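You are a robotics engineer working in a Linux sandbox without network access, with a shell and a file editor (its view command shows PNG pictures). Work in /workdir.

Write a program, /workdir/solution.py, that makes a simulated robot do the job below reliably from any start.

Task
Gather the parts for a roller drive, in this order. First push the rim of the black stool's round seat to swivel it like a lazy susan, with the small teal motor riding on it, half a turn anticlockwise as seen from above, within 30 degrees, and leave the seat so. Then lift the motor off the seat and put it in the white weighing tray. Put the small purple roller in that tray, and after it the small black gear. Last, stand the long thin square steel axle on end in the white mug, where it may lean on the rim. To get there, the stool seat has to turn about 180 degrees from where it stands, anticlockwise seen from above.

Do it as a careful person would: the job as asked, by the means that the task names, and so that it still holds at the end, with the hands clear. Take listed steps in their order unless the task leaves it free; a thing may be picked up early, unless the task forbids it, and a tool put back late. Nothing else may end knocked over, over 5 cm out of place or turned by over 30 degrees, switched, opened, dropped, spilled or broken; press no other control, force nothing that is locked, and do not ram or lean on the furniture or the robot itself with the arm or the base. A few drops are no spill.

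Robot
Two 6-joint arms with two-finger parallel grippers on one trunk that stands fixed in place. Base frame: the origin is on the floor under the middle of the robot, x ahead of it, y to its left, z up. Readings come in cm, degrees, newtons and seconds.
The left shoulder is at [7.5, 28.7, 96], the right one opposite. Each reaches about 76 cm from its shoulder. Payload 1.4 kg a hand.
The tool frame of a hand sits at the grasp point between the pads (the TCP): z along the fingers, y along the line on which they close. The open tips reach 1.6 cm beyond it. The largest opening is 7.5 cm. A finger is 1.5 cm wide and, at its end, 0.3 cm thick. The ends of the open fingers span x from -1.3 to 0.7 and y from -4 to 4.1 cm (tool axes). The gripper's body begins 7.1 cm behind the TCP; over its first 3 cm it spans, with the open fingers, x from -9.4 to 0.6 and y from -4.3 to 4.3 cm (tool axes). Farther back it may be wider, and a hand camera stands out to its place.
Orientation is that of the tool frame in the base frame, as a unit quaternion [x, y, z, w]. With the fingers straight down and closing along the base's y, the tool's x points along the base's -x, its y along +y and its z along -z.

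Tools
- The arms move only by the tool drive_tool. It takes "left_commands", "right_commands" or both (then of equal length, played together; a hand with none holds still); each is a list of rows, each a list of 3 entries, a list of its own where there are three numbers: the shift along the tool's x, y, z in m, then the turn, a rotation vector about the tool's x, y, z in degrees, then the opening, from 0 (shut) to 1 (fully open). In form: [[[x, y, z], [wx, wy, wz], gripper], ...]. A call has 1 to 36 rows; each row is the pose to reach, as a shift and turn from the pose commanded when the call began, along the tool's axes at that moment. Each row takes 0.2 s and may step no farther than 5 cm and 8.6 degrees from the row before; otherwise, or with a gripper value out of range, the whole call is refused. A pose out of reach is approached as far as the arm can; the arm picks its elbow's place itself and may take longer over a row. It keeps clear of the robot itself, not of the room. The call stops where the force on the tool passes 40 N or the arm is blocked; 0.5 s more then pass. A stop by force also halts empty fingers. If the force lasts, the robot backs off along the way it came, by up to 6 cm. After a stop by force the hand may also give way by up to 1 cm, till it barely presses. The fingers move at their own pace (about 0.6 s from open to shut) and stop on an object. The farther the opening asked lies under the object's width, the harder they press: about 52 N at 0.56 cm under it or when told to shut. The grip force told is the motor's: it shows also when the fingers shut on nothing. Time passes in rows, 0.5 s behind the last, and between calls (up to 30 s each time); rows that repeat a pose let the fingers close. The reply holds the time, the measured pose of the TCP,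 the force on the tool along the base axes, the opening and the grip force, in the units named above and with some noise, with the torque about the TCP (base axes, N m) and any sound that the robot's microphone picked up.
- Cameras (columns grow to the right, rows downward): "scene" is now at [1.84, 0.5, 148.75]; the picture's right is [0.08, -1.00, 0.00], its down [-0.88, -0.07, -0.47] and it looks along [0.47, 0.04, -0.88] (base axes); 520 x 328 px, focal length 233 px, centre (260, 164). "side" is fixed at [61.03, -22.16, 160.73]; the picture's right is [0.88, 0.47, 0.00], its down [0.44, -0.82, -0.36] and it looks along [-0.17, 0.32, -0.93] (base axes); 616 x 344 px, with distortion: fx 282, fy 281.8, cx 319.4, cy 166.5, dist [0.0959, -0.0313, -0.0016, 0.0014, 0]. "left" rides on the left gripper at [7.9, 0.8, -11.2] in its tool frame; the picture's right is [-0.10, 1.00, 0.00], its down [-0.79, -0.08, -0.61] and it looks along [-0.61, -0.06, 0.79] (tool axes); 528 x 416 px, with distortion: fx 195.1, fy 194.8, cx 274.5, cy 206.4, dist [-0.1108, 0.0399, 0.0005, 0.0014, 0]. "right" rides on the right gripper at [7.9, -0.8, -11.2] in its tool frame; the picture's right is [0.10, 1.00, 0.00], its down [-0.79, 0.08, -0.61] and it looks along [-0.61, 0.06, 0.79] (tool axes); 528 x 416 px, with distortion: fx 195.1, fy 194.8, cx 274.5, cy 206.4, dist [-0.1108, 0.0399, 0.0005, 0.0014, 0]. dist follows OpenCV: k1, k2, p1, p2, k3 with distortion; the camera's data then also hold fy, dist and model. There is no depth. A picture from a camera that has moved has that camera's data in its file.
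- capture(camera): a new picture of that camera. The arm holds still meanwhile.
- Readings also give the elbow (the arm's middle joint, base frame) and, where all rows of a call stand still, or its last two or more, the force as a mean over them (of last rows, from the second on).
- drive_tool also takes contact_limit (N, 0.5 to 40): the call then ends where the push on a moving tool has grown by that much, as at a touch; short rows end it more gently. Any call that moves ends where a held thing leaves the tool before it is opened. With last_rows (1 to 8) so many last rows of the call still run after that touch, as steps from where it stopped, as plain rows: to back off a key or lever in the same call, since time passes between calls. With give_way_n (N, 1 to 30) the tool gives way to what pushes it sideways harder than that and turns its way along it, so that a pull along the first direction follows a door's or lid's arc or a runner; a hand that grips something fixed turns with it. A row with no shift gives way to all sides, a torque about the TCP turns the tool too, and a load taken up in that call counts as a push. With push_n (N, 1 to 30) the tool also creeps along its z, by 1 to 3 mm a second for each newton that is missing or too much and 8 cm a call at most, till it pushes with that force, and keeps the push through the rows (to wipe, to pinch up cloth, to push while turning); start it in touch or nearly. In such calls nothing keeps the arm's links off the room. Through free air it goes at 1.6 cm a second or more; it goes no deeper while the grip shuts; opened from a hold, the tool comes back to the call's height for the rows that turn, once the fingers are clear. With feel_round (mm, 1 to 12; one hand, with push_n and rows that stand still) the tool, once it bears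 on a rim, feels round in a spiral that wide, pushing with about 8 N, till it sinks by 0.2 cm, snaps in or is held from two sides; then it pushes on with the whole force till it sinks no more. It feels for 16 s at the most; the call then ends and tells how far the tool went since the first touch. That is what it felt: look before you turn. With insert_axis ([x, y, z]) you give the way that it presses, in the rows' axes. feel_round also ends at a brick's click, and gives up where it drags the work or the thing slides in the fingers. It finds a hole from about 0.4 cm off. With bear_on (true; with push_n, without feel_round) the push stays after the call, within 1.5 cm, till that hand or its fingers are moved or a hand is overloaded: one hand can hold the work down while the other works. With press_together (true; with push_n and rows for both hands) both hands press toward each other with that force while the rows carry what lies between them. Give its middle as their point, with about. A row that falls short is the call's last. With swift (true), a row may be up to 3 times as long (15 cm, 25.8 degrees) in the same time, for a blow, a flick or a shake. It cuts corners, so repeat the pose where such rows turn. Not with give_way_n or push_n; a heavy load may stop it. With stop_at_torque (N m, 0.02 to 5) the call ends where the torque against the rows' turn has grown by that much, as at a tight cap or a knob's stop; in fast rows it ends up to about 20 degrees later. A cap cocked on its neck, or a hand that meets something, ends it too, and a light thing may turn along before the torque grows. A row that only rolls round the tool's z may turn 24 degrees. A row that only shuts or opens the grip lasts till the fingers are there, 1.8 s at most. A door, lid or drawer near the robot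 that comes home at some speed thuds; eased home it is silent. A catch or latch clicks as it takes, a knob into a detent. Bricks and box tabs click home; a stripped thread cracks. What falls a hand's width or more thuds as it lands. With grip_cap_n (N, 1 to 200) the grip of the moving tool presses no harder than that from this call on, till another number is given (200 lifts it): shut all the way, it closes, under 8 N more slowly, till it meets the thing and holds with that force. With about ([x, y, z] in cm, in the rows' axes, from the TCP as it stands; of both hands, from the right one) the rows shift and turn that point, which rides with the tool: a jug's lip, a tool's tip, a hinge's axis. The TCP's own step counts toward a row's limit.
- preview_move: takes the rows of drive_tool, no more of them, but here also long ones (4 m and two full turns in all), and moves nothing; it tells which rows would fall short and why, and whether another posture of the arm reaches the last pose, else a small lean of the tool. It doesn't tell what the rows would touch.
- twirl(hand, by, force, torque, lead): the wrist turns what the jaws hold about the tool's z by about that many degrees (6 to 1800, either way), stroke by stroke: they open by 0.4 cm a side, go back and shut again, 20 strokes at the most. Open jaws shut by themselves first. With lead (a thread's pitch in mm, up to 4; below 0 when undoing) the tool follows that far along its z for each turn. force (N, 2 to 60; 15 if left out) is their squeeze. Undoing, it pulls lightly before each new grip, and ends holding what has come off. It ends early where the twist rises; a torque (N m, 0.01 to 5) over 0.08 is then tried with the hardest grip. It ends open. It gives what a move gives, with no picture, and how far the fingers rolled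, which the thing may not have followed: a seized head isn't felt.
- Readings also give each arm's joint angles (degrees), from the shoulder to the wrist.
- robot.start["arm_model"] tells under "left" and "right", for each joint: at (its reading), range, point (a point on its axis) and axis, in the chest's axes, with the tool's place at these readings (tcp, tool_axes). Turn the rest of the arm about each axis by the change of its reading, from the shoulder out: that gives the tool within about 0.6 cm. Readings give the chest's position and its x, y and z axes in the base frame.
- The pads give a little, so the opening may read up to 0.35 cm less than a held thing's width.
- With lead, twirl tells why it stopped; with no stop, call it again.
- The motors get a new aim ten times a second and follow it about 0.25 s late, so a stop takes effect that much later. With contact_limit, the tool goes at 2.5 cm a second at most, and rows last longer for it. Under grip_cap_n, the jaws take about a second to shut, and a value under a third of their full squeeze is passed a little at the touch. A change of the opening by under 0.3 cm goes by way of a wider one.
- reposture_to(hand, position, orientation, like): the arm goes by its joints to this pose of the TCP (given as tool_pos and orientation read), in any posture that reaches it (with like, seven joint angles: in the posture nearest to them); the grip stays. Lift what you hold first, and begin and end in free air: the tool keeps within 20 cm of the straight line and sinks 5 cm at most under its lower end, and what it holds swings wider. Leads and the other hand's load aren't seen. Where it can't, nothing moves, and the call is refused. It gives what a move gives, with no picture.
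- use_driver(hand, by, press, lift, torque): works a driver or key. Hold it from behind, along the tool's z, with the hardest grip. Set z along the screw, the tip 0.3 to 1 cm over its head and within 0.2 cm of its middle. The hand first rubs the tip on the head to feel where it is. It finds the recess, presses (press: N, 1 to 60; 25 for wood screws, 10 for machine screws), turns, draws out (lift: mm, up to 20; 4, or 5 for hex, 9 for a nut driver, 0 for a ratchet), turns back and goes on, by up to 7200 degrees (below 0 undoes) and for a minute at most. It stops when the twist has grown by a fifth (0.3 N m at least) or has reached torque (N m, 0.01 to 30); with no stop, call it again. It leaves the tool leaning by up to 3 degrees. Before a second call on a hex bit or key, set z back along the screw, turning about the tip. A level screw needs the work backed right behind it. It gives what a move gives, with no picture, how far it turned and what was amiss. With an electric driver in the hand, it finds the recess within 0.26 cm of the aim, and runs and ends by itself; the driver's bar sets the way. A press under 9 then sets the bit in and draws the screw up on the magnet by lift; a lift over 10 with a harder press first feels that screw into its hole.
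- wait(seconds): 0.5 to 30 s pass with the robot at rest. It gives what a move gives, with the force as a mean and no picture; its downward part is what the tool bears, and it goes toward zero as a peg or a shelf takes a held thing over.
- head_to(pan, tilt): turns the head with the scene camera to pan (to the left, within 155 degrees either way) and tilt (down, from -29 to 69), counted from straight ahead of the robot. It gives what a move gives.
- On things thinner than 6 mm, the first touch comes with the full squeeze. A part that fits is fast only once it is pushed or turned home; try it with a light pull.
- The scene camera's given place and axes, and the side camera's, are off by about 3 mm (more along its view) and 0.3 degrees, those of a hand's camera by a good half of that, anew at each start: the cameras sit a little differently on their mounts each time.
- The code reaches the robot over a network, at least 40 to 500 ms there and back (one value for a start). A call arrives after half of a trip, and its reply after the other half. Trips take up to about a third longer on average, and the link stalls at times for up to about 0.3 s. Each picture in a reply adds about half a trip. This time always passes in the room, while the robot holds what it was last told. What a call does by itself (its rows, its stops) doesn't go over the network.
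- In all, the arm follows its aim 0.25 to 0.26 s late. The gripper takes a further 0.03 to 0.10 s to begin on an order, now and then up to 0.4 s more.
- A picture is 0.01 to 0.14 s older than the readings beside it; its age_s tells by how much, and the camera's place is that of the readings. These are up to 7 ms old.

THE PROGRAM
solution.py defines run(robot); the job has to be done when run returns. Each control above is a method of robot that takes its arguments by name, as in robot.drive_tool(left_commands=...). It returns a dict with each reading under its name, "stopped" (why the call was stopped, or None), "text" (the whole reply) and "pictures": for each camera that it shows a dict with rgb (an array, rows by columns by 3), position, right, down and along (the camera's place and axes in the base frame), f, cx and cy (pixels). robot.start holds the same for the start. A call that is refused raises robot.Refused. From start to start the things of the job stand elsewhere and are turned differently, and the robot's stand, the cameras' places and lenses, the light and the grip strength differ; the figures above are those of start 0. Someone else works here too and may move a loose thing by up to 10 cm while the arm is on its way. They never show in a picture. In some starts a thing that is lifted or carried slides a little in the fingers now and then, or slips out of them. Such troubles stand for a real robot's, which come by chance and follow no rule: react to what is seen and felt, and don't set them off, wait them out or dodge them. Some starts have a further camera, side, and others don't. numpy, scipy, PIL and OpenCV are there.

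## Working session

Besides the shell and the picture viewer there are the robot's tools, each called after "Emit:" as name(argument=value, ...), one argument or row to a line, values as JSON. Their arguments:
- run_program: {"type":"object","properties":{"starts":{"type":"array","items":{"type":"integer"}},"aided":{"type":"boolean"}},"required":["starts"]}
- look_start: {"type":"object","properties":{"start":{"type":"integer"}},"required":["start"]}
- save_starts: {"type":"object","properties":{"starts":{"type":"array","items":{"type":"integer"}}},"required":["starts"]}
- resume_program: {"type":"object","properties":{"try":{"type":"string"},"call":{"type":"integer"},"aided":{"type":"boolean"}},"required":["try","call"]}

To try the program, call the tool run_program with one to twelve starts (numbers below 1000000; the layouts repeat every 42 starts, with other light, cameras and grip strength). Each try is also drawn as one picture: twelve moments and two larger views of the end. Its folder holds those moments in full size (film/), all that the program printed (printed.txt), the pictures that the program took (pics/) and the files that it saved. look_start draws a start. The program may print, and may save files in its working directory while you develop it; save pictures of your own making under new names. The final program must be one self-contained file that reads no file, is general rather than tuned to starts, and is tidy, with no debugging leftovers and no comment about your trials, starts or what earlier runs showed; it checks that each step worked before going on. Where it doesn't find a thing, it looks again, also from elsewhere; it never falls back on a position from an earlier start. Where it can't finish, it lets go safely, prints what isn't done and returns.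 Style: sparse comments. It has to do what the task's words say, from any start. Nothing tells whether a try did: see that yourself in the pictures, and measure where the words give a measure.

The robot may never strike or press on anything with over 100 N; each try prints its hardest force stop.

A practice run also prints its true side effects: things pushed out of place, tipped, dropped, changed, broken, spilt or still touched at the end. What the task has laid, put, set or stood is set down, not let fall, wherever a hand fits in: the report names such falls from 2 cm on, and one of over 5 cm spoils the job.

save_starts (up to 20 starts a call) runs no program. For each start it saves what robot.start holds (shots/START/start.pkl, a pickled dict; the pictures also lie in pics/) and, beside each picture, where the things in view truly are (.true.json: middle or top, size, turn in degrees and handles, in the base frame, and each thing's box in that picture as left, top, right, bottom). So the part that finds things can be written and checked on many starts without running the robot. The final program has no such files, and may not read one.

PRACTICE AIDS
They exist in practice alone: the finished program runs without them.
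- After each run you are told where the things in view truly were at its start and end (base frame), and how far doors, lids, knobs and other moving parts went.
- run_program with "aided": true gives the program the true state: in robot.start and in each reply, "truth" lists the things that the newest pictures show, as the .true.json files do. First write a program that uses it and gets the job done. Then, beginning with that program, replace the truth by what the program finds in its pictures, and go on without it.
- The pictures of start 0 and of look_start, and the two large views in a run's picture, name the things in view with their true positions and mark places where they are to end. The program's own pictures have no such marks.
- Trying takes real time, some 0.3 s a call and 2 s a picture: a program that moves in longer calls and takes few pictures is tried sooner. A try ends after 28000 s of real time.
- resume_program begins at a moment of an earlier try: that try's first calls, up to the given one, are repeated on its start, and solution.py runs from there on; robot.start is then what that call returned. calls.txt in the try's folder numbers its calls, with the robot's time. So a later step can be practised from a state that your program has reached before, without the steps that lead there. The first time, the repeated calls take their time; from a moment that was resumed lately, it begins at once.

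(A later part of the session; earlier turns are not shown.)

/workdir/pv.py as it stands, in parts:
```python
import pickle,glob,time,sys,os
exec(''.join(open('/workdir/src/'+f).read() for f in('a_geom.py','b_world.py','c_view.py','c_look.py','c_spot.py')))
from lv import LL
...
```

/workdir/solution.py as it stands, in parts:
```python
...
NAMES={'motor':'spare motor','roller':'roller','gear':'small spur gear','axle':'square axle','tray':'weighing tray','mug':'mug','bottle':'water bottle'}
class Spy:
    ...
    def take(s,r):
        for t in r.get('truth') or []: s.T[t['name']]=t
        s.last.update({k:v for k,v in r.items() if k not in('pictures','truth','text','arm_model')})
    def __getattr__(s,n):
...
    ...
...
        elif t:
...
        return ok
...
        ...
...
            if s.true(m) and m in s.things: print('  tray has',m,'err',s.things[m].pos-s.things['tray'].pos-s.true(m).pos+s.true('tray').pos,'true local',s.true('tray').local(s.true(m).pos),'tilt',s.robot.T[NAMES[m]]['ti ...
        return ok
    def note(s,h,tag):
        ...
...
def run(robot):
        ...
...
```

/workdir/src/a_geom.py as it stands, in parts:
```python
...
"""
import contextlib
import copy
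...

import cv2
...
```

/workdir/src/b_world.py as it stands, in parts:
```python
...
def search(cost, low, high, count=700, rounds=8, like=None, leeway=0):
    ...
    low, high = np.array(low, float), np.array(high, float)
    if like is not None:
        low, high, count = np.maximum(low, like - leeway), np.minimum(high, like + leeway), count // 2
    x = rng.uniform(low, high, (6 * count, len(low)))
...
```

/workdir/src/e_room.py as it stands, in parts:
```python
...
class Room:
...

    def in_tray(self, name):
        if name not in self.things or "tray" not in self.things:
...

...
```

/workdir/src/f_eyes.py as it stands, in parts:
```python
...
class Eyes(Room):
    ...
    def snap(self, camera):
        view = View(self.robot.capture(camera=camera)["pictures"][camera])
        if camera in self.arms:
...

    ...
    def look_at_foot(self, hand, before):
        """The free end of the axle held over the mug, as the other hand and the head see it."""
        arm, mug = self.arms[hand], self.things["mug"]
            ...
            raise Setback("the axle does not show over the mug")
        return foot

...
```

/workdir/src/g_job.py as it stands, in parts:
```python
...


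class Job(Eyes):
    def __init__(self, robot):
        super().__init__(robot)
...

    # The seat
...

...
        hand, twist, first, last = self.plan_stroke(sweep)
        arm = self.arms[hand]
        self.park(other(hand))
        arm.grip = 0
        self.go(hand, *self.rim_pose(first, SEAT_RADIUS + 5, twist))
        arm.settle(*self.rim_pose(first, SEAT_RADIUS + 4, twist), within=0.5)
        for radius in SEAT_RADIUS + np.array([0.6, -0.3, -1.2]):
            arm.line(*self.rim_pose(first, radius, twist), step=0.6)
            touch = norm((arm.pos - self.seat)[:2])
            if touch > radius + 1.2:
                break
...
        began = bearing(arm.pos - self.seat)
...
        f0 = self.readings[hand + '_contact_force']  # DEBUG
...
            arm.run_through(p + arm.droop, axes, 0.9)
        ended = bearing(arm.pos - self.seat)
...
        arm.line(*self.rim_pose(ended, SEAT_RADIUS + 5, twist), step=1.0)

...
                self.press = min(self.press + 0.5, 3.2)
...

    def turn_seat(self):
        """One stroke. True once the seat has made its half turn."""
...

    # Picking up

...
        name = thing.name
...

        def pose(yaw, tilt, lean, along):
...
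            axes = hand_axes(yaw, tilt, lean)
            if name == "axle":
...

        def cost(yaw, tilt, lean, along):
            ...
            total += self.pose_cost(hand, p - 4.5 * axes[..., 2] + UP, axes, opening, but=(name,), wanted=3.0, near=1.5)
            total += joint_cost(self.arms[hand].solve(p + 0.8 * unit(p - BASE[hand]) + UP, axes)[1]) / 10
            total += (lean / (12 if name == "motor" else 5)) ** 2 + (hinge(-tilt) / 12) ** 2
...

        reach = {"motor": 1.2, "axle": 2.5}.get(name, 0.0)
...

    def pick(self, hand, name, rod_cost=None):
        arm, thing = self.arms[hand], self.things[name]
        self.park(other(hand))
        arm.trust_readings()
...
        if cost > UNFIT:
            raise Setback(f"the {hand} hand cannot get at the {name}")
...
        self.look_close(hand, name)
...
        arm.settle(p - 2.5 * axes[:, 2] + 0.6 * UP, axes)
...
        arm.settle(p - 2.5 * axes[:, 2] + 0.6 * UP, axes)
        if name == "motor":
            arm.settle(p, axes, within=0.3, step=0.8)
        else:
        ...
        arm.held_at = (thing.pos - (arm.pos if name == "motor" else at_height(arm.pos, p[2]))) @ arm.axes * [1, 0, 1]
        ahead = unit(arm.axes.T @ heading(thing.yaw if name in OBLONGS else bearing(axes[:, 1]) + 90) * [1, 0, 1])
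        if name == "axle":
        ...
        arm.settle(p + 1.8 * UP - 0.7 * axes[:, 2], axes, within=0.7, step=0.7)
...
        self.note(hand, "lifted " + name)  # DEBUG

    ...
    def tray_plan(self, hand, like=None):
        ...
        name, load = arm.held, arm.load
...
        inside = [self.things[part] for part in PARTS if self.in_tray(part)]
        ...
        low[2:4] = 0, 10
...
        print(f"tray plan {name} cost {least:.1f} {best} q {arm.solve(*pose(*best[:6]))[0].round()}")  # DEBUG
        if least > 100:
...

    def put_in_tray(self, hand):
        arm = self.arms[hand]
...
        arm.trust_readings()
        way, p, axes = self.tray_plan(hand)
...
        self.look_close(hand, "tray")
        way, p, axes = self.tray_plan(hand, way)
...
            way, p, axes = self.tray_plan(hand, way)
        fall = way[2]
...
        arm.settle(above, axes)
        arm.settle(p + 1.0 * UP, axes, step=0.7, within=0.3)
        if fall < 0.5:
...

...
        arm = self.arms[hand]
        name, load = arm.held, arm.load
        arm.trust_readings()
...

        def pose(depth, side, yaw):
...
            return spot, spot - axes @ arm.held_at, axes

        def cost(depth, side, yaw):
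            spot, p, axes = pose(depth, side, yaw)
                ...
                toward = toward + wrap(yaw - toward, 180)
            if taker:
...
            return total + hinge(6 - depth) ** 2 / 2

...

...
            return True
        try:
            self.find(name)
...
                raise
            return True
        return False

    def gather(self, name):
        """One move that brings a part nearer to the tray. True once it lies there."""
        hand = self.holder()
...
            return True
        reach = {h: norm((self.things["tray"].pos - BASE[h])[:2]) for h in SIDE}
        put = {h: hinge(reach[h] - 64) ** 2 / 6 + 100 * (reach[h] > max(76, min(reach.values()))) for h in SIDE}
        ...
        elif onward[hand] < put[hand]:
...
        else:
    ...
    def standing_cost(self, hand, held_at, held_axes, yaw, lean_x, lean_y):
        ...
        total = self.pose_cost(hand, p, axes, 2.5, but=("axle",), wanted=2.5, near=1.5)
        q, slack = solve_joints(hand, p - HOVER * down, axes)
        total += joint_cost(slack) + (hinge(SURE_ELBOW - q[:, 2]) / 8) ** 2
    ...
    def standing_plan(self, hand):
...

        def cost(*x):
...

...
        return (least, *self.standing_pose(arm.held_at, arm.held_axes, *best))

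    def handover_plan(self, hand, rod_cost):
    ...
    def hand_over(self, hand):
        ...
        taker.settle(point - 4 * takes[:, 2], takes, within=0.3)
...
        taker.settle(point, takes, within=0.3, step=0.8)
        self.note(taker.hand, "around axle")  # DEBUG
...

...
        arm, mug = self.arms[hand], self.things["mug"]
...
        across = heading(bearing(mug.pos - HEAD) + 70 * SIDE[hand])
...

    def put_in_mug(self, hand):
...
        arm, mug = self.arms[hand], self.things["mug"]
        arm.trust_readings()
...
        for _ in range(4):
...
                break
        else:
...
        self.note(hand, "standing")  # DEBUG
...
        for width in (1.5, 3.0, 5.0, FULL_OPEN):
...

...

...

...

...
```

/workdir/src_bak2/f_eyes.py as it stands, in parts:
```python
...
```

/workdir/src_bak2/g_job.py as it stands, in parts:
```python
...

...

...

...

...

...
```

```bash
cd /workdir && cp -r src src_bak2 && cat > e1.py <<'EOF'
from ed import F
with F('g_job.py') as f:
    f.rep('''        self.turned, self.press = 0.0, 1.9
''','''        self.turned, self.unchecked_turn, self.press = 0.0, 0.0, 1.9
''')
    f.cut('    def stroke(self','    # Picking up','''    def stroke(self, sweep):
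        """Presses the shut fingertips on the rim and carries it round."""
        hand, twist, first, last = self.plan_stroke(sweep)
        arm = self.arms[hand]
        self.park(other(hand))
        arm.grip = 0
        self.go(hand, *self.rim_pose(first, SEAT_RADIUS + 5, twist))
        arm.settle(*self.rim_pose(first, SEAT_RADIUS + 4, twist), within=0.5)
        for radius in SEAT_RADIUS + np.array([0.6, -0.3, -1.2]):
            arm.line(*self.rim_pose(first, radius, twist), step=0.6)
            touch = norm((arm.pos - self.seat)[:2])
            if touch > radius + 1.2:
                break
        arm.line(*self.rim_pose(first, touch - self.press, twist), step=0.6)
        began = bearing(arm.pos - self.seat)
        p, axes = self.rim_pose(np.linspace(first, last, 60), touch - self.press, twist)
        f0 = self.readings[hand + '_contact_force']  # DEBUG
        with contextlib.suppress(Setback):
            arm.run_through(p + arm.droop, axes, 0.9)
        ended = bearing(arm.pos - self.seat)
        self.unchecked_turn = RIM_FOLLOWS * wrap(ended - began)
        self.turned += self.unchecked_turn
        self.things["motor"] = self.things["motor"].swung(self.seat, self.unchecked_turn)
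        print(f"  {hand} tw {twist} {first}..{last} touch {touch:.1f} end {norm((arm.pos - self.seat)[:2]):.1f} z {arm.pos[2]:.1f} droop {arm.droop} F {f0} {self.readings[hand + '_contact_force']}")  # DEBUG
        arm.line(*self.rim_pose(ended, SEAT_RADIUS + 5, twist), step=1.0)

    def check_turn(self):
        """Corrects the seat's turn by the motor's, unless the motor has been shifted on the seat."""
        expected, seen = self.things["motor"], self.find("motor")
        extra = wrap(seen.yaw - expected.yaw, 180)
        print(f"stroke {self.unchecked_turn:.0f} extra {extra:.0f} off {norm(expected.swung(self.seat, extra).pos - seen.pos):.1f} total {self.turned + extra:.0f}")  # DEBUG
        if norm(expected.swung(self.seat, extra).pos - seen.pos) < 2.5:
            self.turned += extra
            if extra / self.unchecked_turn < -0.45:
                self.press = min(self.press + 0.5, 3.2)
        self.unchecked_turn = 0.0

    def turn_seat(self):
        """One stroke. True once the seat has made its half turn."""
        if self.unchecked_turn:
            self.check_turn()
        missing = 180 - self.turned
        if abs(missing) < 9:
            return True
        self.stroke(missing / np.ceil(abs(missing) / 62) + 6 * np.sign(missing))

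''')
    f.rep('''    def grasp_plan(self, hand, thing, rod_cost=None):
        """Cost, TCP and tool axes of the best grasp."""
        name = thing.name
        opening = self.opening(name)
''','''    def grasp_plan(self, hand, thing, rod_cost=None, like=None):
        """The best grasp, or the best one like an earlier one: its cost, the way of it, TCP and tool axes."""
        name = thing.name
        opening = OPENING[name]
''')
    f.rep('''joint_cost(solve_joints(hand, p + 0.8 * unit(p - BASE[hand]) + 1.0 * UP, axes)[1]) / 10''','''joint_cost(self.arms[hand].solve(p + 0.8 * unit(p - BASE[hand]) + UP, axes)[1]) / 10''')
    f.cut('''        best, least = search(cost, [-180, -30, -35, -reach]''','''        if name == "motor":
            arm.settle(p, axes, within=0.3''','''        way, least = search(cost, [-180, -30, -35, -reach], [180, 55, 35, reach], count=400, like=like, leeway=[6, 8, 5, 0.5])
        return (least, way, *pose(*way))

    def pick(self, hand, name, rod_cost=None):
        arm, thing = self.arms[hand], self.things[name]
        self.park(other(hand))
        arm.trust_readings()
        arm.grip = OPENING[name]
        cost, way, p, axes = self.grasp_plan(hand, thing, rod_cost)
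        print(f"pick {name} {hand} cost {cost:.1f} way {way} q {arm.solve(p, axes)[0].round()}")  # DEBUG
        if cost > UNFIT:
            raise Setback(f"the {hand} hand cannot get at the {name}")
        self.go(hand, p - 4.5 * axes[:, 2] + UP, axes)
        self.look_close(hand, name)
        if arm.solve(p, axes)[1] < 2:
            _, way, p, axes = self.grasp_plan(hand, thing, rod_cost, way)
        arm.settle(p - 2.5 * axes[:, 2] + 0.6 * UP, axes)
        self.look_close(hand, name, 0.4)
        arm.settle(p - 2.5 * axes[:, 2] + 0.6 * UP, axes)
''')
    f.rep('''            if name in ("motor", "axle"):
                yaw = thing.yaw + np.where(yaw > 0, 180, 0)
            else:
                yaw = yaw + bearing(thing.pos - BASE[hand])
''','''            yaw = thing.yaw + 180 * (yaw > 0) if name in OBLONGS else yaw + bearing(thing.pos - BASE[hand])
''')
    f.rep('self.opening(name)','OPENING[name]')
    f.rep('thing.yaw if name in ("motor", "axle") else','thing.yaw if name in OBLONGS else')
    f.rep('arm.line(hover, axes)','arm.line(p - 4.5 * axes[:, 2] + UP, axes)')
    f.rep('later = [part for part in PARTS[PARTS.index(name) + 1:]]','later = PARTS[PARTS.index(name) + 1:]')
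    f.cut('''        if like is not None:
            leeway = np.array([1.5''','''        print(f"tray plan''','''        best, least = search(cost, low, high, 1200, 12, like, [1.5, 1.5, 5, 6, 6, 8] + [2, 2] * len(later))
''')
    f.cut('    def in_tray(self, name):','''        arm.settle(above, axes)
''','''    def put_in_tray(self, hand):
        arm = self.arms[hand]
        name = arm.held  # DEBUG
        arm.trust_readings()
        way, p, axes = self.tray_plan(hand)
        self.face(hand, self.things["tray"].pos, 24, axes @ GAZE - 0.5 * UP, like=arm.nearest_joints(p, axes))
        self.look_close(hand, "tray")
        way, p, axes = self.tray_plan(hand, way)
        self.go(hand, p + (TRAY[2] + 3 - way[2]) * UP, axes)
        if self.register(hand, "tray", 0.6):
            way, p, axes = self.tray_plan(hand, way)
        fall = way[2]
        above = p + (TRAY[2] + 1 - fall) * UP
''')
    f.cut('    def put_on_bench(self, hand):','''        def cost(depth, side, yaw):''','''    def put_on_bench(self, hand, taker=None):
        """Leaves the held thing on a free spot of the bench, where the taker can get at it."""
        arm = self.arms[hand]
        name, load = arm.held, arm.load
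        arm.trust_readings()
        level = rot(0, 180 * (arm.held_axes[2, 2] > 0)) @ arm.held_axes.T

        def pose(depth, side, yaw):
            spot, axes = self.on_bench(np.stack([depth, side, 0 * side + HEIGHT[name] / 2], -1)), rot(2, yaw) @ level
            return spot, spot - axes @ arm.held_at, axes

''')
    f.rep('''            total += np.minimum.reduce([self.pose_cost(taker, spot + heading(toward), hand_axes(toward, tilt), OPENING[name], wanted=3.0, near=2.0)
                                        + tilt / 20 for tilt in (20, 30, 40)])
''','''            if taker:
                total += np.min([self.pose_cost(taker, spot + heading(toward), hand_axes(toward, tilt), OPENING[name], wanted=3.0, near=2.0)
                                 + tilt / 20 for tilt in (20, 30, 40)], 0)
''')
    f.cut('''    def gather(self, name):''','''        reach = {h''','''    def arrived(self, name):
        """Whether a part lies in the tray; if not, finds it."""
        left_there = self.in_tray(name)
        if left_there and self.look_into_tray(name):
            return True
        try:
            self.find(name)
        except Unseen:
            if left_there:
                print(f"The {name} was let go in the tray, but shows neither there nor anywhere else.")
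            elif not self.look_into_tray(name):
                raise
            return True
        return False

    def gather(self, name):
        """One move that brings a part nearer to the tray. True once it lies there."""
        hand = self.holder()
        if hand is None and self.arrived(name):
            return True
''')
    f.rep('self.put_on_bench(hand)','self.put_on_bench(hand, other(hand))')
    f.rep('''        best, least = search(lambda *x: self.standing_cost(hand, arm.held_at, arm.held_axes, *x), [-180, -15, -15], [180, 15, 15])
''','''
        def cost(*x):
            p, axes, down = self.standing_pose(arm.held_at, arm.held_axes, *x)
            hidden = self.hides(hand, arm.nearest_joints(p - HOVER * down, axes), self.things["mug"].pos + 9 * UP, 2.5)
            return self.standing_cost(hand, arm.held_at, arm.held_axes, *x) + hidden

        best, least = search(cost, [-180, -15, -15], [180, 15, 15])
''')
    f.rep('11.5 * down','HOVER * down')
    f.rep('''        self.look_at_offer(taker.hand)
''','''        self.note(taker.hand, "offer axle")  # DEBUG
''')
    f.cut('    def put_in_mug(self, hand):','    # The whole job','''    def watch_mug(self, hand, hover, axes):
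        """Holds the axle beside the mug while the other hand takes its post. Gives its view and the head's of the empty mug."""
        arm, mug = self.arms[hand], self.things["mug"]
        aside = np.arange(-60.0, 61, 15)
        spots = hover + 2 * UP + 10.5 * heading(bearing(BASE[hand] - mug.pos) + aside)
        costs = self.pose_cost(hand, spots, np.tile(axes, (len(spots), 1, 1)), arm.width, arm.load, wanted=4.0, near=4.0)
        self.go(hand, spots[np.argmin(costs + np.abs(aside) / 30)], axes)
        needed = [balls(*arm.spheres(arm.nearest_joints(hover + k * UP, axes))) for k in (2, -HOVER)]
        across = heading(bearing(mug.pos - HEAD) + 70 * SIDE[hand])
        self.face(other(hand), mug.pos + 10 * UP, 30, across - 0.5 * UP, keep_off=needed)
        return self.look_close(other(hand), "mug"), self.snap("scene")

    def put_in_mug(self, hand):
        """True if the axle shows standing in the mug afterwards."""
        arm, mug = self.arms[hand], self.things["mug"]
        arm.trust_readings()
        _, p, axes, down = self.standing_plan(hand)
        print("standing", _, solve_joints(hand, p, axes)[0].round(), down)  # DEBUG
        hover = p - HOVER * down
        goal = hover + axes @ arm.held_at + AXLE_LENGTH / 2 * down
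        before = self.watch_mug(hand, hover, axes)
        hover = hover + 1.5 * UP
        for _ in range(4):
            arm.settle(hover, axes, within=0.3)
            miss = goal - self.look_at_foot(hand, before)
            hover = arm.pos + miss
            if norm(miss * [1, 1, 0.5]) < 1:
                break
        else:
            raise Setback("the axle cannot be brought over the mug")
        arm.settle(hover, axes, within=0.3)
        arm.settle(hover + (HOVER - 2.5) * down, axes, step=0.8, within=0.6)
        height = arm.lower(hover + HOVER * down, beyond=4.2)
        self.note(hand, "standing")  # DEBUG
        if height > 3:
            arm.line(hover + 2 * UP, axes, step=1.0)
            raise Setback("the axle did not go into the mug")
        self.standing_axle = cylinder(mug.pos, 9, BENCH_Z + HEIGHT["mug"], BENCH_Z + MUG_FLOOR + AXLE_LENGTH)
        for width in (1.5, 3.0, 5.0, FULL_OPEN):
            arm.release(width)
        arm.line(arm.pos + np.maximum(-12 * axes[:, 2], [-12, -12, 2]), axes, step=0.6)
        self.note(hand, "left standing")  # DEBUG
        self.park(hand)
        return self.sees_standing(other(hand), before)

    def stand_axle(self):
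        """One move that brings the axle nearer to the mug. True once it stands there."""
        hand = self.holder()
        if hand and self.standing_plan(hand)[0] < 13:
            return self.put_in_mug(hand)
        if hand:
            return self.hand_over(hand)
        try:
            axle = self.find("axle")
        except Unseen:
            if not self.standing_axle:
                raise
            print("The axle was let go in the mug, but shows neither there nor anywhere else.")
            return True
        self.standing_axle = None
        rod_cost = {h: self.rod_costs(h) for h in SIDE}
        hand = min(SIDE, key=lambda h: self.grasp_plan(h, axle, rod_cost[h])[0])
        self.pick(hand, "axle", rod_cost[hand])

''')
    f.cut('    def work(self):',None,'''    def clear_hands(self):
        while self.holder():
            self.put_on_bench(self.holder())
        for hand in SIDE:
            self.park(hand)
        return True

    def work(self):
        steps = [("find the things", self.survey), ("turn the seat", self.turn_seat),
                 *((f"put the {name} in the tray", functools.partial(self.gather, name)) for name in PARTS),
                 ("stand the axle in the mug", self.stand_axle)]
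        while steps and self.persist(steps[0][1]):
            steps.pop(0)
        undone = [what for what, _ in steps] + ([] if self.persist(self.clear_hands) else ["clear the hands"])
        print("Not done: " + "; ".join(undone) if undone else "Done.")
''')
    f.s='''RIM_FOLLOWS = 0.88
OPENING = {"motor": 7.0, "roller": 5.0, "gear": 6.4, "axle": 2.8}
HOVER = 11.2


'''+f.s
with F('a_geom.py') as f: f.rep('import copy\n','import contextlib\nimport copy\nimport functools\n')
with F('f_eyes.py') as f:
    f.rep('The free end of the axle held over the mug and its way down, as the other hand and the head see them.','The free end of the axle held over the mug, as the other hand and the head see it.')
    f.rep('''        return foot, down
''','''        return foot

    def sees_standing(self, watcher, before):
        views = self.register(watcher, "mug", 0.4) or self.snap(watcher), self.snap("scene")
        near, far = (standing_score(view.news(old), self.things["mug"]) for view, old in zip(views, before))
        print(f"  standing {near:.2f} {far:.2f}")  # DEBUG
        return near > 0.27 or far > 0.42
''')
EOF
python3 e1.py
cat > src/x_spy.py <<'EOF'


import pickle,time,traceback,sys
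NAMES={'motor':'spare motor','roller':'roller','gear':'small spur gear','axle':'square axle','tray':'weighing tray','mug':'mug','bottle':'water bottle'}
class Spy:
    def __init__(s,robot): s.r=robot; s.start=robot.start; s.Refused=robot.Refused; s.T={}; s.log=[]; s.moves=[]; s.last={}; s.job=None; s.take(robot.start); s.n=0
    def take(s,r):
        for t in r.get('truth') or []: s.T[t['name']]=t
        s.last.update({k:v for k,v in r.items() if k not in('pictures','truth','text','arm_model')})
    def __getattr__(s,n):
        def f(**k):
            r=getattr(s.r,n)(**k); s.take(r); s.n+=1; j=s.job
            fr=sys._getframe(1); tag=[]
            while fr and fr.f_code.co_name!='persist' and len(tag)<9: tag.append(fr.f_code.co_name+(':'+fr.f_locals['name'] if isinstance(fr.f_locals.get('name'),str) else '')); fr=fr.f_back
            if r.get('stopped'): print('  STOP',s.n,r['stopped'],tag)
            txt=r.get('text') or ''
            for ln in txt.splitlines():
                if 'sound' in ln.lower() or 'thud' in ln.lower(): print('  SOUND',s.n,ln)
            arms={h:dict(shift=a.shift.copy(),skew=a.skew.copy(),held=a.held,held_at=a.held_at,held_axes=a.held_axes,aim=a.aim) for h,a in j.arms.items()}
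            if n=='capture': s.log.append(dict(n=s.n,tag=' '.join(tag[1:4]),cam=k['camera'],pic=r['pictures'][k['camera']],T=dict(s.T),fresh=[t['name'] for t in r.get('truth') or []],r=dict(s.last),arms=arms,things={m:(t.pos.copy(),t.yaw) for m,t in j.things.items()},room=(j.seat,j.bench_yaw,j.edge)))
            else: s.moves.append(dict(n=s.n,tag=tag,r=dict(s.last),arms=arms,k=k))
            return r
        return f
class Dev(Job):
    was={}
    def true(s,n):
        t=s.robot.T.get(NAMES[n])
        if not t: return None
        p=np.array(t['centre']); yaw=t.get('yaw',0)+90*(n=='motor')
        return Thing(n,p-1.9*heading(yaw)*(n=='mug'),yaw)
    def snap(s,c):
        v=super().snap(c)
        for n in NAMES:
            t=s.true(n)
            if t and NAMES[n] in s.robot.log[-1]['fresh']:
                o=s.was.get(n)
                if o and n in s.things and not s.unchecked_turn and (norm(t.pos-o.pos)>0.6 or abs(wrap(t.yaw-o.yaw))>5): print('  MOVED',n,t.pos-o.pos,wrap(t.yaw-o.yaw),'call',s.robot.n)
                s.was[n]=t if n in s.things else None
        return v
    def spot(s,view,n,everywhere=True):
        ok=super().spot(view,n,everywhere); t=s.true(n)
        if not ok: print('  NOT SPOTTED',n,everywhere,'pic',len(s.robot.log)-1)
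        elif t:
            e=s.things[n].pos-t.pos; y=wrap(s.things[n].yaw-t.yaw,180 if n in('tray','axle') else 360)*(n in('motor','tray','axle','mug'))
            if everywhere or norm(e)>1.8: print(f"  spot {n} {s.things[n].pos} err {e} {y:.0f} pic {len(s.robot.log)-1} call {s.robot.n}",'BAD'*int(norm(e)>2.2))
        elif everywhere: print(f"  spot {n} {s.things[n].pos} {s.things[n].yaw:.0f} pic {len(s.robot.log)-1} call {s.robot.n}")
        return ok
    def look_into_tray(s,n):
        ok=super().look_into_tray(n)
        for m in PARTS[:PARTS.index(n)+1]:
            if s.true(m) and m in s.things: print('  tray has',m,'err',s.things[m].pos-s.things['tray'].pos-s.true(m).pos+s.true('tray').pos,'true local',s.true('tray').local(s.true(m).pos),'tilt',s.robot.T[NAMES[m]]['tilt'])
        return ok
    def note(s,h,tag):
        a=s.arms[h]; n=tag.split()[-1]; n=n if n in NAMES else 'axle'
        if not s.robot.T: return print(' ',tag,'w',a.width,'call',s.robot.n)
        s.snap(h); t=s.robot.T[NAMES[n]]; s.robot.log[-1]['tag']=tag
        print(' ',tag,'w',a.width,'obj',t['centre'],'tilt',t['tilt'],'in read tool',(t['centre']-a.read_pose()[0])@a.read_pose()[1],'held_at',a.held_at if a.held else None,'call',s.robot.n,'pic',len(s.robot.log)-1)
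def run(robot):
    np.set_printoptions(precision=2,suppress=True,linewidth=200)
    spy=Spy(robot); t=time.process_time(); spy.job=Dev(spy)
    with open('out.txt','w') as f, contextlib.redirect_stdout(f):
        try: spy.job.work()
        except Exception: traceback.print_exc(file=f)
        print('cpu',round(time.process_time()-t),'calls',spy.n,'pics',len(spy.log))
    pickle.dump(spy.log,open('log.pkl','wb')); pickle.dump(spy.moves,open('moves.pkl','wb'))
    print(''.join(l for l in open('out.txt') if l.startswith(('Setback','Not done','Done','The ','Traceback'))))
EOF
cat > src/z_run.py <<'EOF'


def run(robot):
    Job(robot).work()
EOF
cat > build.sh <<'EOF'
#!/bin/bash
cd /workdir
S="src/a_geom.py src/b_world.py src/c_view.py src/c_look.py src/c_spot.py src/d_arm.py src/e_room.py src/f_eyes.py src/g_job.py"
if [ "$1" = final ]; then cat $S src/z_run.py | grep -v '# DEBUG$' > solution.py; else cat $S src/x_spy.py > solution.py; fi
python3 -c "import ast,sys; ast.parse(open('solution.py').read())" && wc solution.py; python3 -m pyflakes solution.py 2>/dev/null | head -20
EOF
chmod +x build.sh; ./build.sh
```

```text
 1839 10917 89781 solution.py
```

```bash
cd /workdir && grep -l "22.91" runs/00[78]*/out.txt; grep -B12 "22.91" runs/008*/out.txt | cut -c1-200 | tail -14
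```

```text
runs/008_start13/out.txt
runs/008_start13/out.txt-  STOP 222 stopped in row 4 (left hand): the force on the tool passed its limit at 40 N (the readings are from after the stop); the commanded pose is now the measured one
runs/008_start13/out.txt-Setback: stopped in row 4 (left hand): the force on the tool passed its limit at 40 N (the readings are from after the stop); the commanded pose is now the measured one
runs/008_start13/out.txt-tray plan gear cost 5.4 [  3.47  -0.43   1.83  44.9    3.56 -15.43] q [-19.  79.  31.  25.   4. -15.]
runs/008_start13/out.txt-  STOP 223 stopped in row 4 (left hand): the force on the tool passed its limit at 40 N (the readings are from after the stop); the commanded pose is now the measured one
runs/008_start13/out.txt-Setback: stopped in row 4 (left hand): the force on the tool passed its limit at 40 N (the readings are from after the stop); the commanded pose is now the measured one
runs/008_start13/out.txt-tray plan gear cost 5.4 [  3.47  -0.43   1.83  44.9    3.56 -15.43] q [-19.  79.  31.  25.   4. -15.]
runs/008_start13/out.txt-  STOP 224 stopped in row 4 (left hand): the force on the tool passed its limit at 40 N (the readings are from after the stop); the commanded pose is now the measured one
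runs/008_start13/out.txt-Setback: stopped in row 4 (left hand): the force on the tool passed its limit at 40 N (the readings are from after the stop); the commanded pose is now the measured one
runs/008_start13/out.txt-tray plan gear cost 5.4 [  3.47  -0.43   1.83  44.9    3.56 -15.43] q [-19.  79.  31.  25.   4. -15.]
runs/008_start13/out.txt-  STOP 226 stopped in row 6 (left hand): the arm was blocked; the commanded pose is now the measured one
runs/008_start13/out.txt-Setback: stopped in row 6 (left hand): the arm was blocked; the commanded pose is now the measured one
runs/008_start13/out.txt-handover [  53.    2.   89.  180.  -58. -105.    2.   13.] 2.9949553300714093
runs/008_start13/out.txt:  around axle w 5.52 obj [67.1, -15.0, 74.3] tilt 0 in tool [ 22.91  -8.02 -11.19] call 238
```

Emit:
run_program(
  starts=[0,1,13,14],
  aided=true,
)

```text
start 0: the program ran to its end; ended at 498 s after 256 calls; force stops 0; side effects: none; picture: runs/012_start0/film.png
truly, at the start (base frame, cm): stool seat middle [45.0, 0.0, 46.3], turned to -0.0 degrees (shut 0.0, open 360.0); spare motor middle [43.1, -7.5, 51.1], turned -151.0 degrees; weighing tray middle [70.1, 7.1, 76.2], turned -10.0 degrees; roller middle [55.3, -7.9, 75.0], turned -6.0 degrees; small spur gear middle [51.9, 10.0, 74.6], turned 155.0 degrees; square axle middle [67.1, -20.0, 74.3], turned 0.0 degrees; mug middle [55.2, 22.6, 78.7], turned 123.0 degrees; lid middle [57.0, 35.0, 95.0], turned -90.0 degrees; water bottle middle [57.0, 35.0, 84.6], turned -90.0 degrees
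truly, at the end (base frame, cm): stool seat middle [45.0, 0.0, 46.3], turned to 173.7 degrees (shut 0.0, open 360.0); spare motor middle [72.9, 4.7, 75.9], turned 79.0 degrees; weighing tray middle [70.4, 7.0, 76.2], turned -8.0 degrees; roller middle [67.5, 4.7, 75.3], turned 13.0 degrees; small spur gear middle [69.0, 8.6, 74.9], turned 113.0 degrees; square axle middle [59.3, 20.0, 84.7], turned -28.0 degrees; mug middle [55.2, 22.6, 78.7], turned 123.0 degrees; lid middle [57.0, 35.0, 95.0], turned -90.0 degrees; hood flap middle [59.8, -65.2, 113.0], turned to 0.0 degrees (shut 0.0, open -75.0); water bottle middle [57.0, 35.0, 84.6], turned -90.0 degrees
truly, parts that move: stool seat turns from 0 (shut) to 360 (open) degrees: -0 at the start, -0.2 to 173.8 on the way, 173.7 at the end; hood flap turns from 0 (shut) to -75 (open) degrees: 0 at the start, 0 to 0 on the way, 0 at the end; omni wheel turns from 0 (shut) to 360 (open) degrees: 0 at the start, 0 to 0 on the way, 0 at the end; rear clamp turns from -40 (shut) to 0 (open) degrees: 0 at the start, 0 to 0 on the way, 0 at the end; tank valve turns from 0 (shut) to 10 (open) degrees: 0 at the start, 0 to 0 on the way, 0 at the end; omni wheel turns from 0 (shut) to 360 (open) degrees: 0 at the start, 0 to 0 on the way, 0 at the end; omni wheel turns from 0 (shut) to 360 (open) degrees: 0 at the start, 0 to 0 on the way, 0 at the end; lift stick turns from -24 (shut) to 24 (open) degrees: -0 at the start, -0 to -0 on the way, -0 at the end
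Done.

start 1: the program ran to its end; ended at 495 s after 275 calls; force stops 0; side effects: none; picture: runs/012_start1/film.png
truly, at the start (base frame, cm): stool seat middle [45.0, 5.0, 46.3], turned to -0.0 degrees (shut 0.0, open 360.0); spare motor middle [44.9, -6.2, 51.1], turned -102.0 degrees; weighing tray middle [77.6, 13.5, 76.2], turned -152.0 degrees; roller middle [51.9, 9.8, 75.0], turned -83.0 degrees; small spur gear middle [58.2, 14.3, 74.6], turned -24.0 degrees; square axle middle [67.1, -15.0, 74.3], turned 0.0 degrees; mug middle [61.1, 22.8, 78.7], turned 173.0 degrees; power strip switch middle [71.7, -26.4, 77.7], turned to -9.0 degrees (shut -9.0, open 9.0); lift stick middle [72.6, -11.3, 79.7], turned to -0.0 degrees (shut -24.0, open 24.0); rear clamp middle [63.2, -64.2, 89.0], turned to 0.0 degrees (shut -40.0, open 0.0); power strip middle [79.7, -23.1, 75.8], turned 23.0 degrees; hood flap middle [59.8, -60.2, 113.0], turned to 0.0 degrees (shut 0.0, open -75.0); lid middle [57.0, 40.0, 95.0], turned -90.0 degrees; omni wheel middle [51.3, -71.6, 77.5], turned to 0.0 degrees (shut 0.0, open 360.0); game controller middle [76.7, -7.8, 75.9], turned -170.0 degrees; omni wheel middle [74.4, -56.0, 77.5], turned to 0.0 degrees (shut 0.0, open 360.0)
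truly, at the end (base frame, cm): stool seat middle [45.0, 5.0, 46.3], turned to 175.2 degrees (shut 0.0, open 360.0); spare motor middle [78.6, 14.5, 75.9], turned 92.0 degrees; weighing tray middle [76.8, 13.9, 76.2], turned -156.0 degrees; roller middle [75.5, 9.7, 75.3], turned -21.0 degrees; small spur gear middle [73.9, 12.7, 76.2], turned -66.0 degrees; square axle middle [60.4, 24.0, 83.1], turned 161.0 degrees; mug middle [61.1, 22.8, 78.7], turned 173.0 degrees; lid middle [57.0, 40.0, 95.0], turned -90.0 degrees; hood flap middle [59.8, -60.2, 113.0], turned to 0.0 degrees (shut 0.0, open -75.0); water bottle middle [57.0, 40.0, 84.6], turned -90.0 degrees
truly, parts that move: stool seat turns from 0 (shut) to 360 (open) degrees: -0 at the start, -0 to 175.2 on the way, 175.2 at the end; power strip switch turns from -9 (shut) to 9 (open) degrees: -9 at the start, -9 to -9 on the way, -9 at the end; lift stick turns from -24 (shut) to 24 (open) degrees: -0 at the start, -0.1 to -0 on the way, -0.1 at the end; rear clamp turns from -40 (shut) to 0 (open) degrees: 0 at the start, 0 to 0 on the way, 0 at the end; hood flap turns from 0 (shut) to -75 (open) degrees: 0 at the start, 0 to 0 on the way, 0 at the end; omni wheel turns from 0 (shut) to 360 (open) degrees: 0 at the start, 0 to 0 on the way, 0 at the end; omni wheel turns from 0 (shut) to 360 (open) degrees: 0 at the start, 0 to 0 on the way, 0 at the end; omni wheel turns from 0 (shut) to 360 (open) degrees: 0 at the start, 0 to 0 on the way, 0 at the end
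Done.

start 13: the program ran to its end; ended at 788 s after 390 calls; force stops 0; side effects: strip cord was pushed out of place; picture: runs/012_start13/film.png
truly, at the start (base frame, cm): stool seat middle [45.0, 5.0, 46.3], turned to -0.0 degrees (shut 0.0, open 360.0); spare motor middle [44.7, 2.1, 51.1], turned 12.0 degrees; weighing tray middle [76.6, 7.0, 76.2], turned -174.0 degrees; roller middle [55.3, 14.3, 75.0], turned 116.0 degrees; small spur gear middle [53.1, 23.8, 74.6], turned 122.0 degrees; square axle middle [67.1, -15.0, 74.3], turned 0.0 degrees; mug middle [79.8, 28.0, 78.7], turned 91.0 degrees; power strip switch middle [71.7, -26.4, 77.7], turned to -9.0 degrees (shut -9.0, open 9.0); lid middle [57.0, 40.0, 95.0], turned -90.0 degrees; lift stick middle [72.6, -11.3, 79.7], turned to -0.0 degrees (shut -24.0, open 24.0); water bottle middle [57.0, 40.0, 84.6], turned -90.0 degrees; rear clamp middle [63.2, -64.2, 89.0], turned to 0.0 degrees (shut -40.0, open 0.0); claw button middle [74.9, -9.1, 78.4], slid to -0.0 (shut 0.0, open 0.2); power strip middle [79.7, -23.1, 75.8], turned 23.0 degrees; controller power button middle [77.1, -9.8, 78.4], slid to -0.0 (shut 0.0, open 0.2); game controller middle [76.7, -7.8, 75.9], turned -170.0 degrees
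truly, at the end (base frame, cm): stool seat middle [45.0, 5.0, 46.3], turned to 178.3 degrees (shut 0.0, open 360.0); spare motor middle [75.7, 8.3, 75.9], turned -129.0 degrees; weighing tray middle [73.8, 7.5, 76.2], turned -175.0 degrees; roller middle [72.2, 5.5, 75.3], turned 149.0 degrees; small spur gear middle [69.2, 9.4, 76.3], turned 147.0 degrees; square axle middle [77.5, 27.9, 83.2], turned 158.0 degrees; mug middle [79.8, 28.0, 78.7], turned 91.0 degrees; lid middle [57.0, 40.0, 95.0], turned -90.0 degrees; hood flap middle [59.8, -60.2, 113.0], turned to 0.0 degrees (shut 0.0, open -75.0); water bottle middle [57.0, 40.0, 84.6], turned -90.0 degrees
truly, parts that move: stool seat turns from 0 (shut) to 360 (open) degrees: -0 at the start, -0 to 178.3 on the way, 178.3 at the end; power strip switch turns from -9 (shut) to 9 (open) degrees: -9 at the start, -9 to -9 on the way, -9 at the end; lift stick turns from -24 (shut) to 24 (open) degrees: -0 at the start, -0.1 to -0 on the way, 0 at the end; rear clamp turns from -40 (shut) to 0 (open) degrees: 0 at the start, 0 to 0 on the way, 0 at the end; claw button slides from 0 (shut) to 2 (open) mm: -0 at the start, -0 to -0 on the way, -0 at the end; controller power button slides from 0 (shut) to 2 (open) mm: -0 at the start, -0 to -0 on the way, -0 at the end; hood flap turns from 0 (shut) to -75 (open) degrees: 0 at the start, 0 to 0 on the way, 0 at the end; omni wheel turns from 0 (shut) to 360 (open) degrees: 0 at the start, 0 to 0 on the way, 0 at the end
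Setback: the axle did not show where it was expected
Setback: the axle did not show where it was expected
Setback: the fingers missed the axle
Setback: the fingers missed the axle
Setback: the fingers missed the axle
Setback: the fingers missed the axle
Setback: stopped in row 3 (right hand): the held thing left the tool; the commanded pose is now the measured one
Setback: the axle slipped out of the right hand
Not done: stand the axle in the mug

start 14: the program ran to its end; ended at 526 s after 271 calls; force stops 0; side effects: none; picture: runs/012_start14/film.png
truly, at the start (base frame, cm): stool seat middle [38.9, -31.8, 46.3], turned to -0.0 degrees (shut 0.0, open 360.0); spare motor middle [43.1, -36.2, 51.1], turned -52.0 degrees; weighing tray middle [69.0, -50.5, 76.2], turned -136.0 degrees; roller middle [51.6, -41.3, 75.0], turned -130.0 degrees; small spur gear middle [65.1, -35.9, 74.6], turned 70.0 degrees; square axle middle [40.4, -61.6, 74.3], turned -45.0 degrees; mug middle [61.7, -26.4, 78.7], turned -138.0 degrees
truly, at the end (base frame, cm): stool seat middle [38.9, -31.8, 46.3], turned to 177.8 degrees (shut 0.0, open 360.0); spare motor middle [71.1, -48.4, 75.9], turned 52.0 degrees; weighing tray middle [68.3, -50.9, 76.2], turned -135.0 degrees; roller middle [69.6, -54.3, 75.3], turned -147.0 degrees; small spur gear middle [67.3, -52.0, 74.9], turned -29.0 degrees; square axle middle [60.3, -25.4, 83.1], turned -2.0 degrees; mug middle [61.8, -26.4, 78.7], turned -138.0 degrees; lift stick middle [48.9, -59.8, 79.7], turned to -0.0 degrees (shut -24.0, open 24.0); power strip switch middle [35.5, -72.9, 77.7], turned to -9.0 degrees (shut -9.0, open 9.0); claw button middle [52.0, -60.7, 78.4], slid to -0.0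 (shut 0.0, open 0.2); game controller middle [54.0, -61.6, 75.9], turned 130.0 degrees; drive stick middle [54.9, -67.0, 79.7], turned to 0.1 degrees (shut -24.0, open 24.0); power strip middle [43.6, -76.3, 75.8], turned -22.0 degrees; hood flap middle [3.3, -88.4, 113.0], turned to 0.0 degrees (shut 0.0, open -75.0)
truly, parts that move: stool seat turns from 0 (shut) to 360 (open) degrees: -0 at the start, -2.7 to 177.8 on the way, 177.8 at the end; lift stick turns from -24 (shut) to 24 (open) degrees: -0 at the start, -0.4 to -0 on the way, -0 at the end; power strip switch turns from -9 (shut) to 9 (open) degrees: -9 at the start, -9 to -9 on the way, -9 at the end; claw button slides from 0 (shut) to 2 (open) mm: -0 at the start, -0 to -0 on the way, -0 at the end; drive stick turns from -24 (shut) to 24 (open) degrees: 0 at the start, 0 to 0.1 on the way, 0.1 at the end; surface cleaner trigger turns from 0 (shut) to 20 (open) degrees: -0 at the start, -0 to -0 on the way, -0 at the end; conveyor button slides from 0 (shut) to 2 (open) mm: -0 at the start, -0 to -0 on the way, -0 at the end; controller power button slides from 0 (shut) to 2 (open) mm: -0 at the start, -0 to -0 on the way, -0 at the end
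Setback: the axle slipped out of the right hand
Setback: the mug did not show where it was expected
Done.
```

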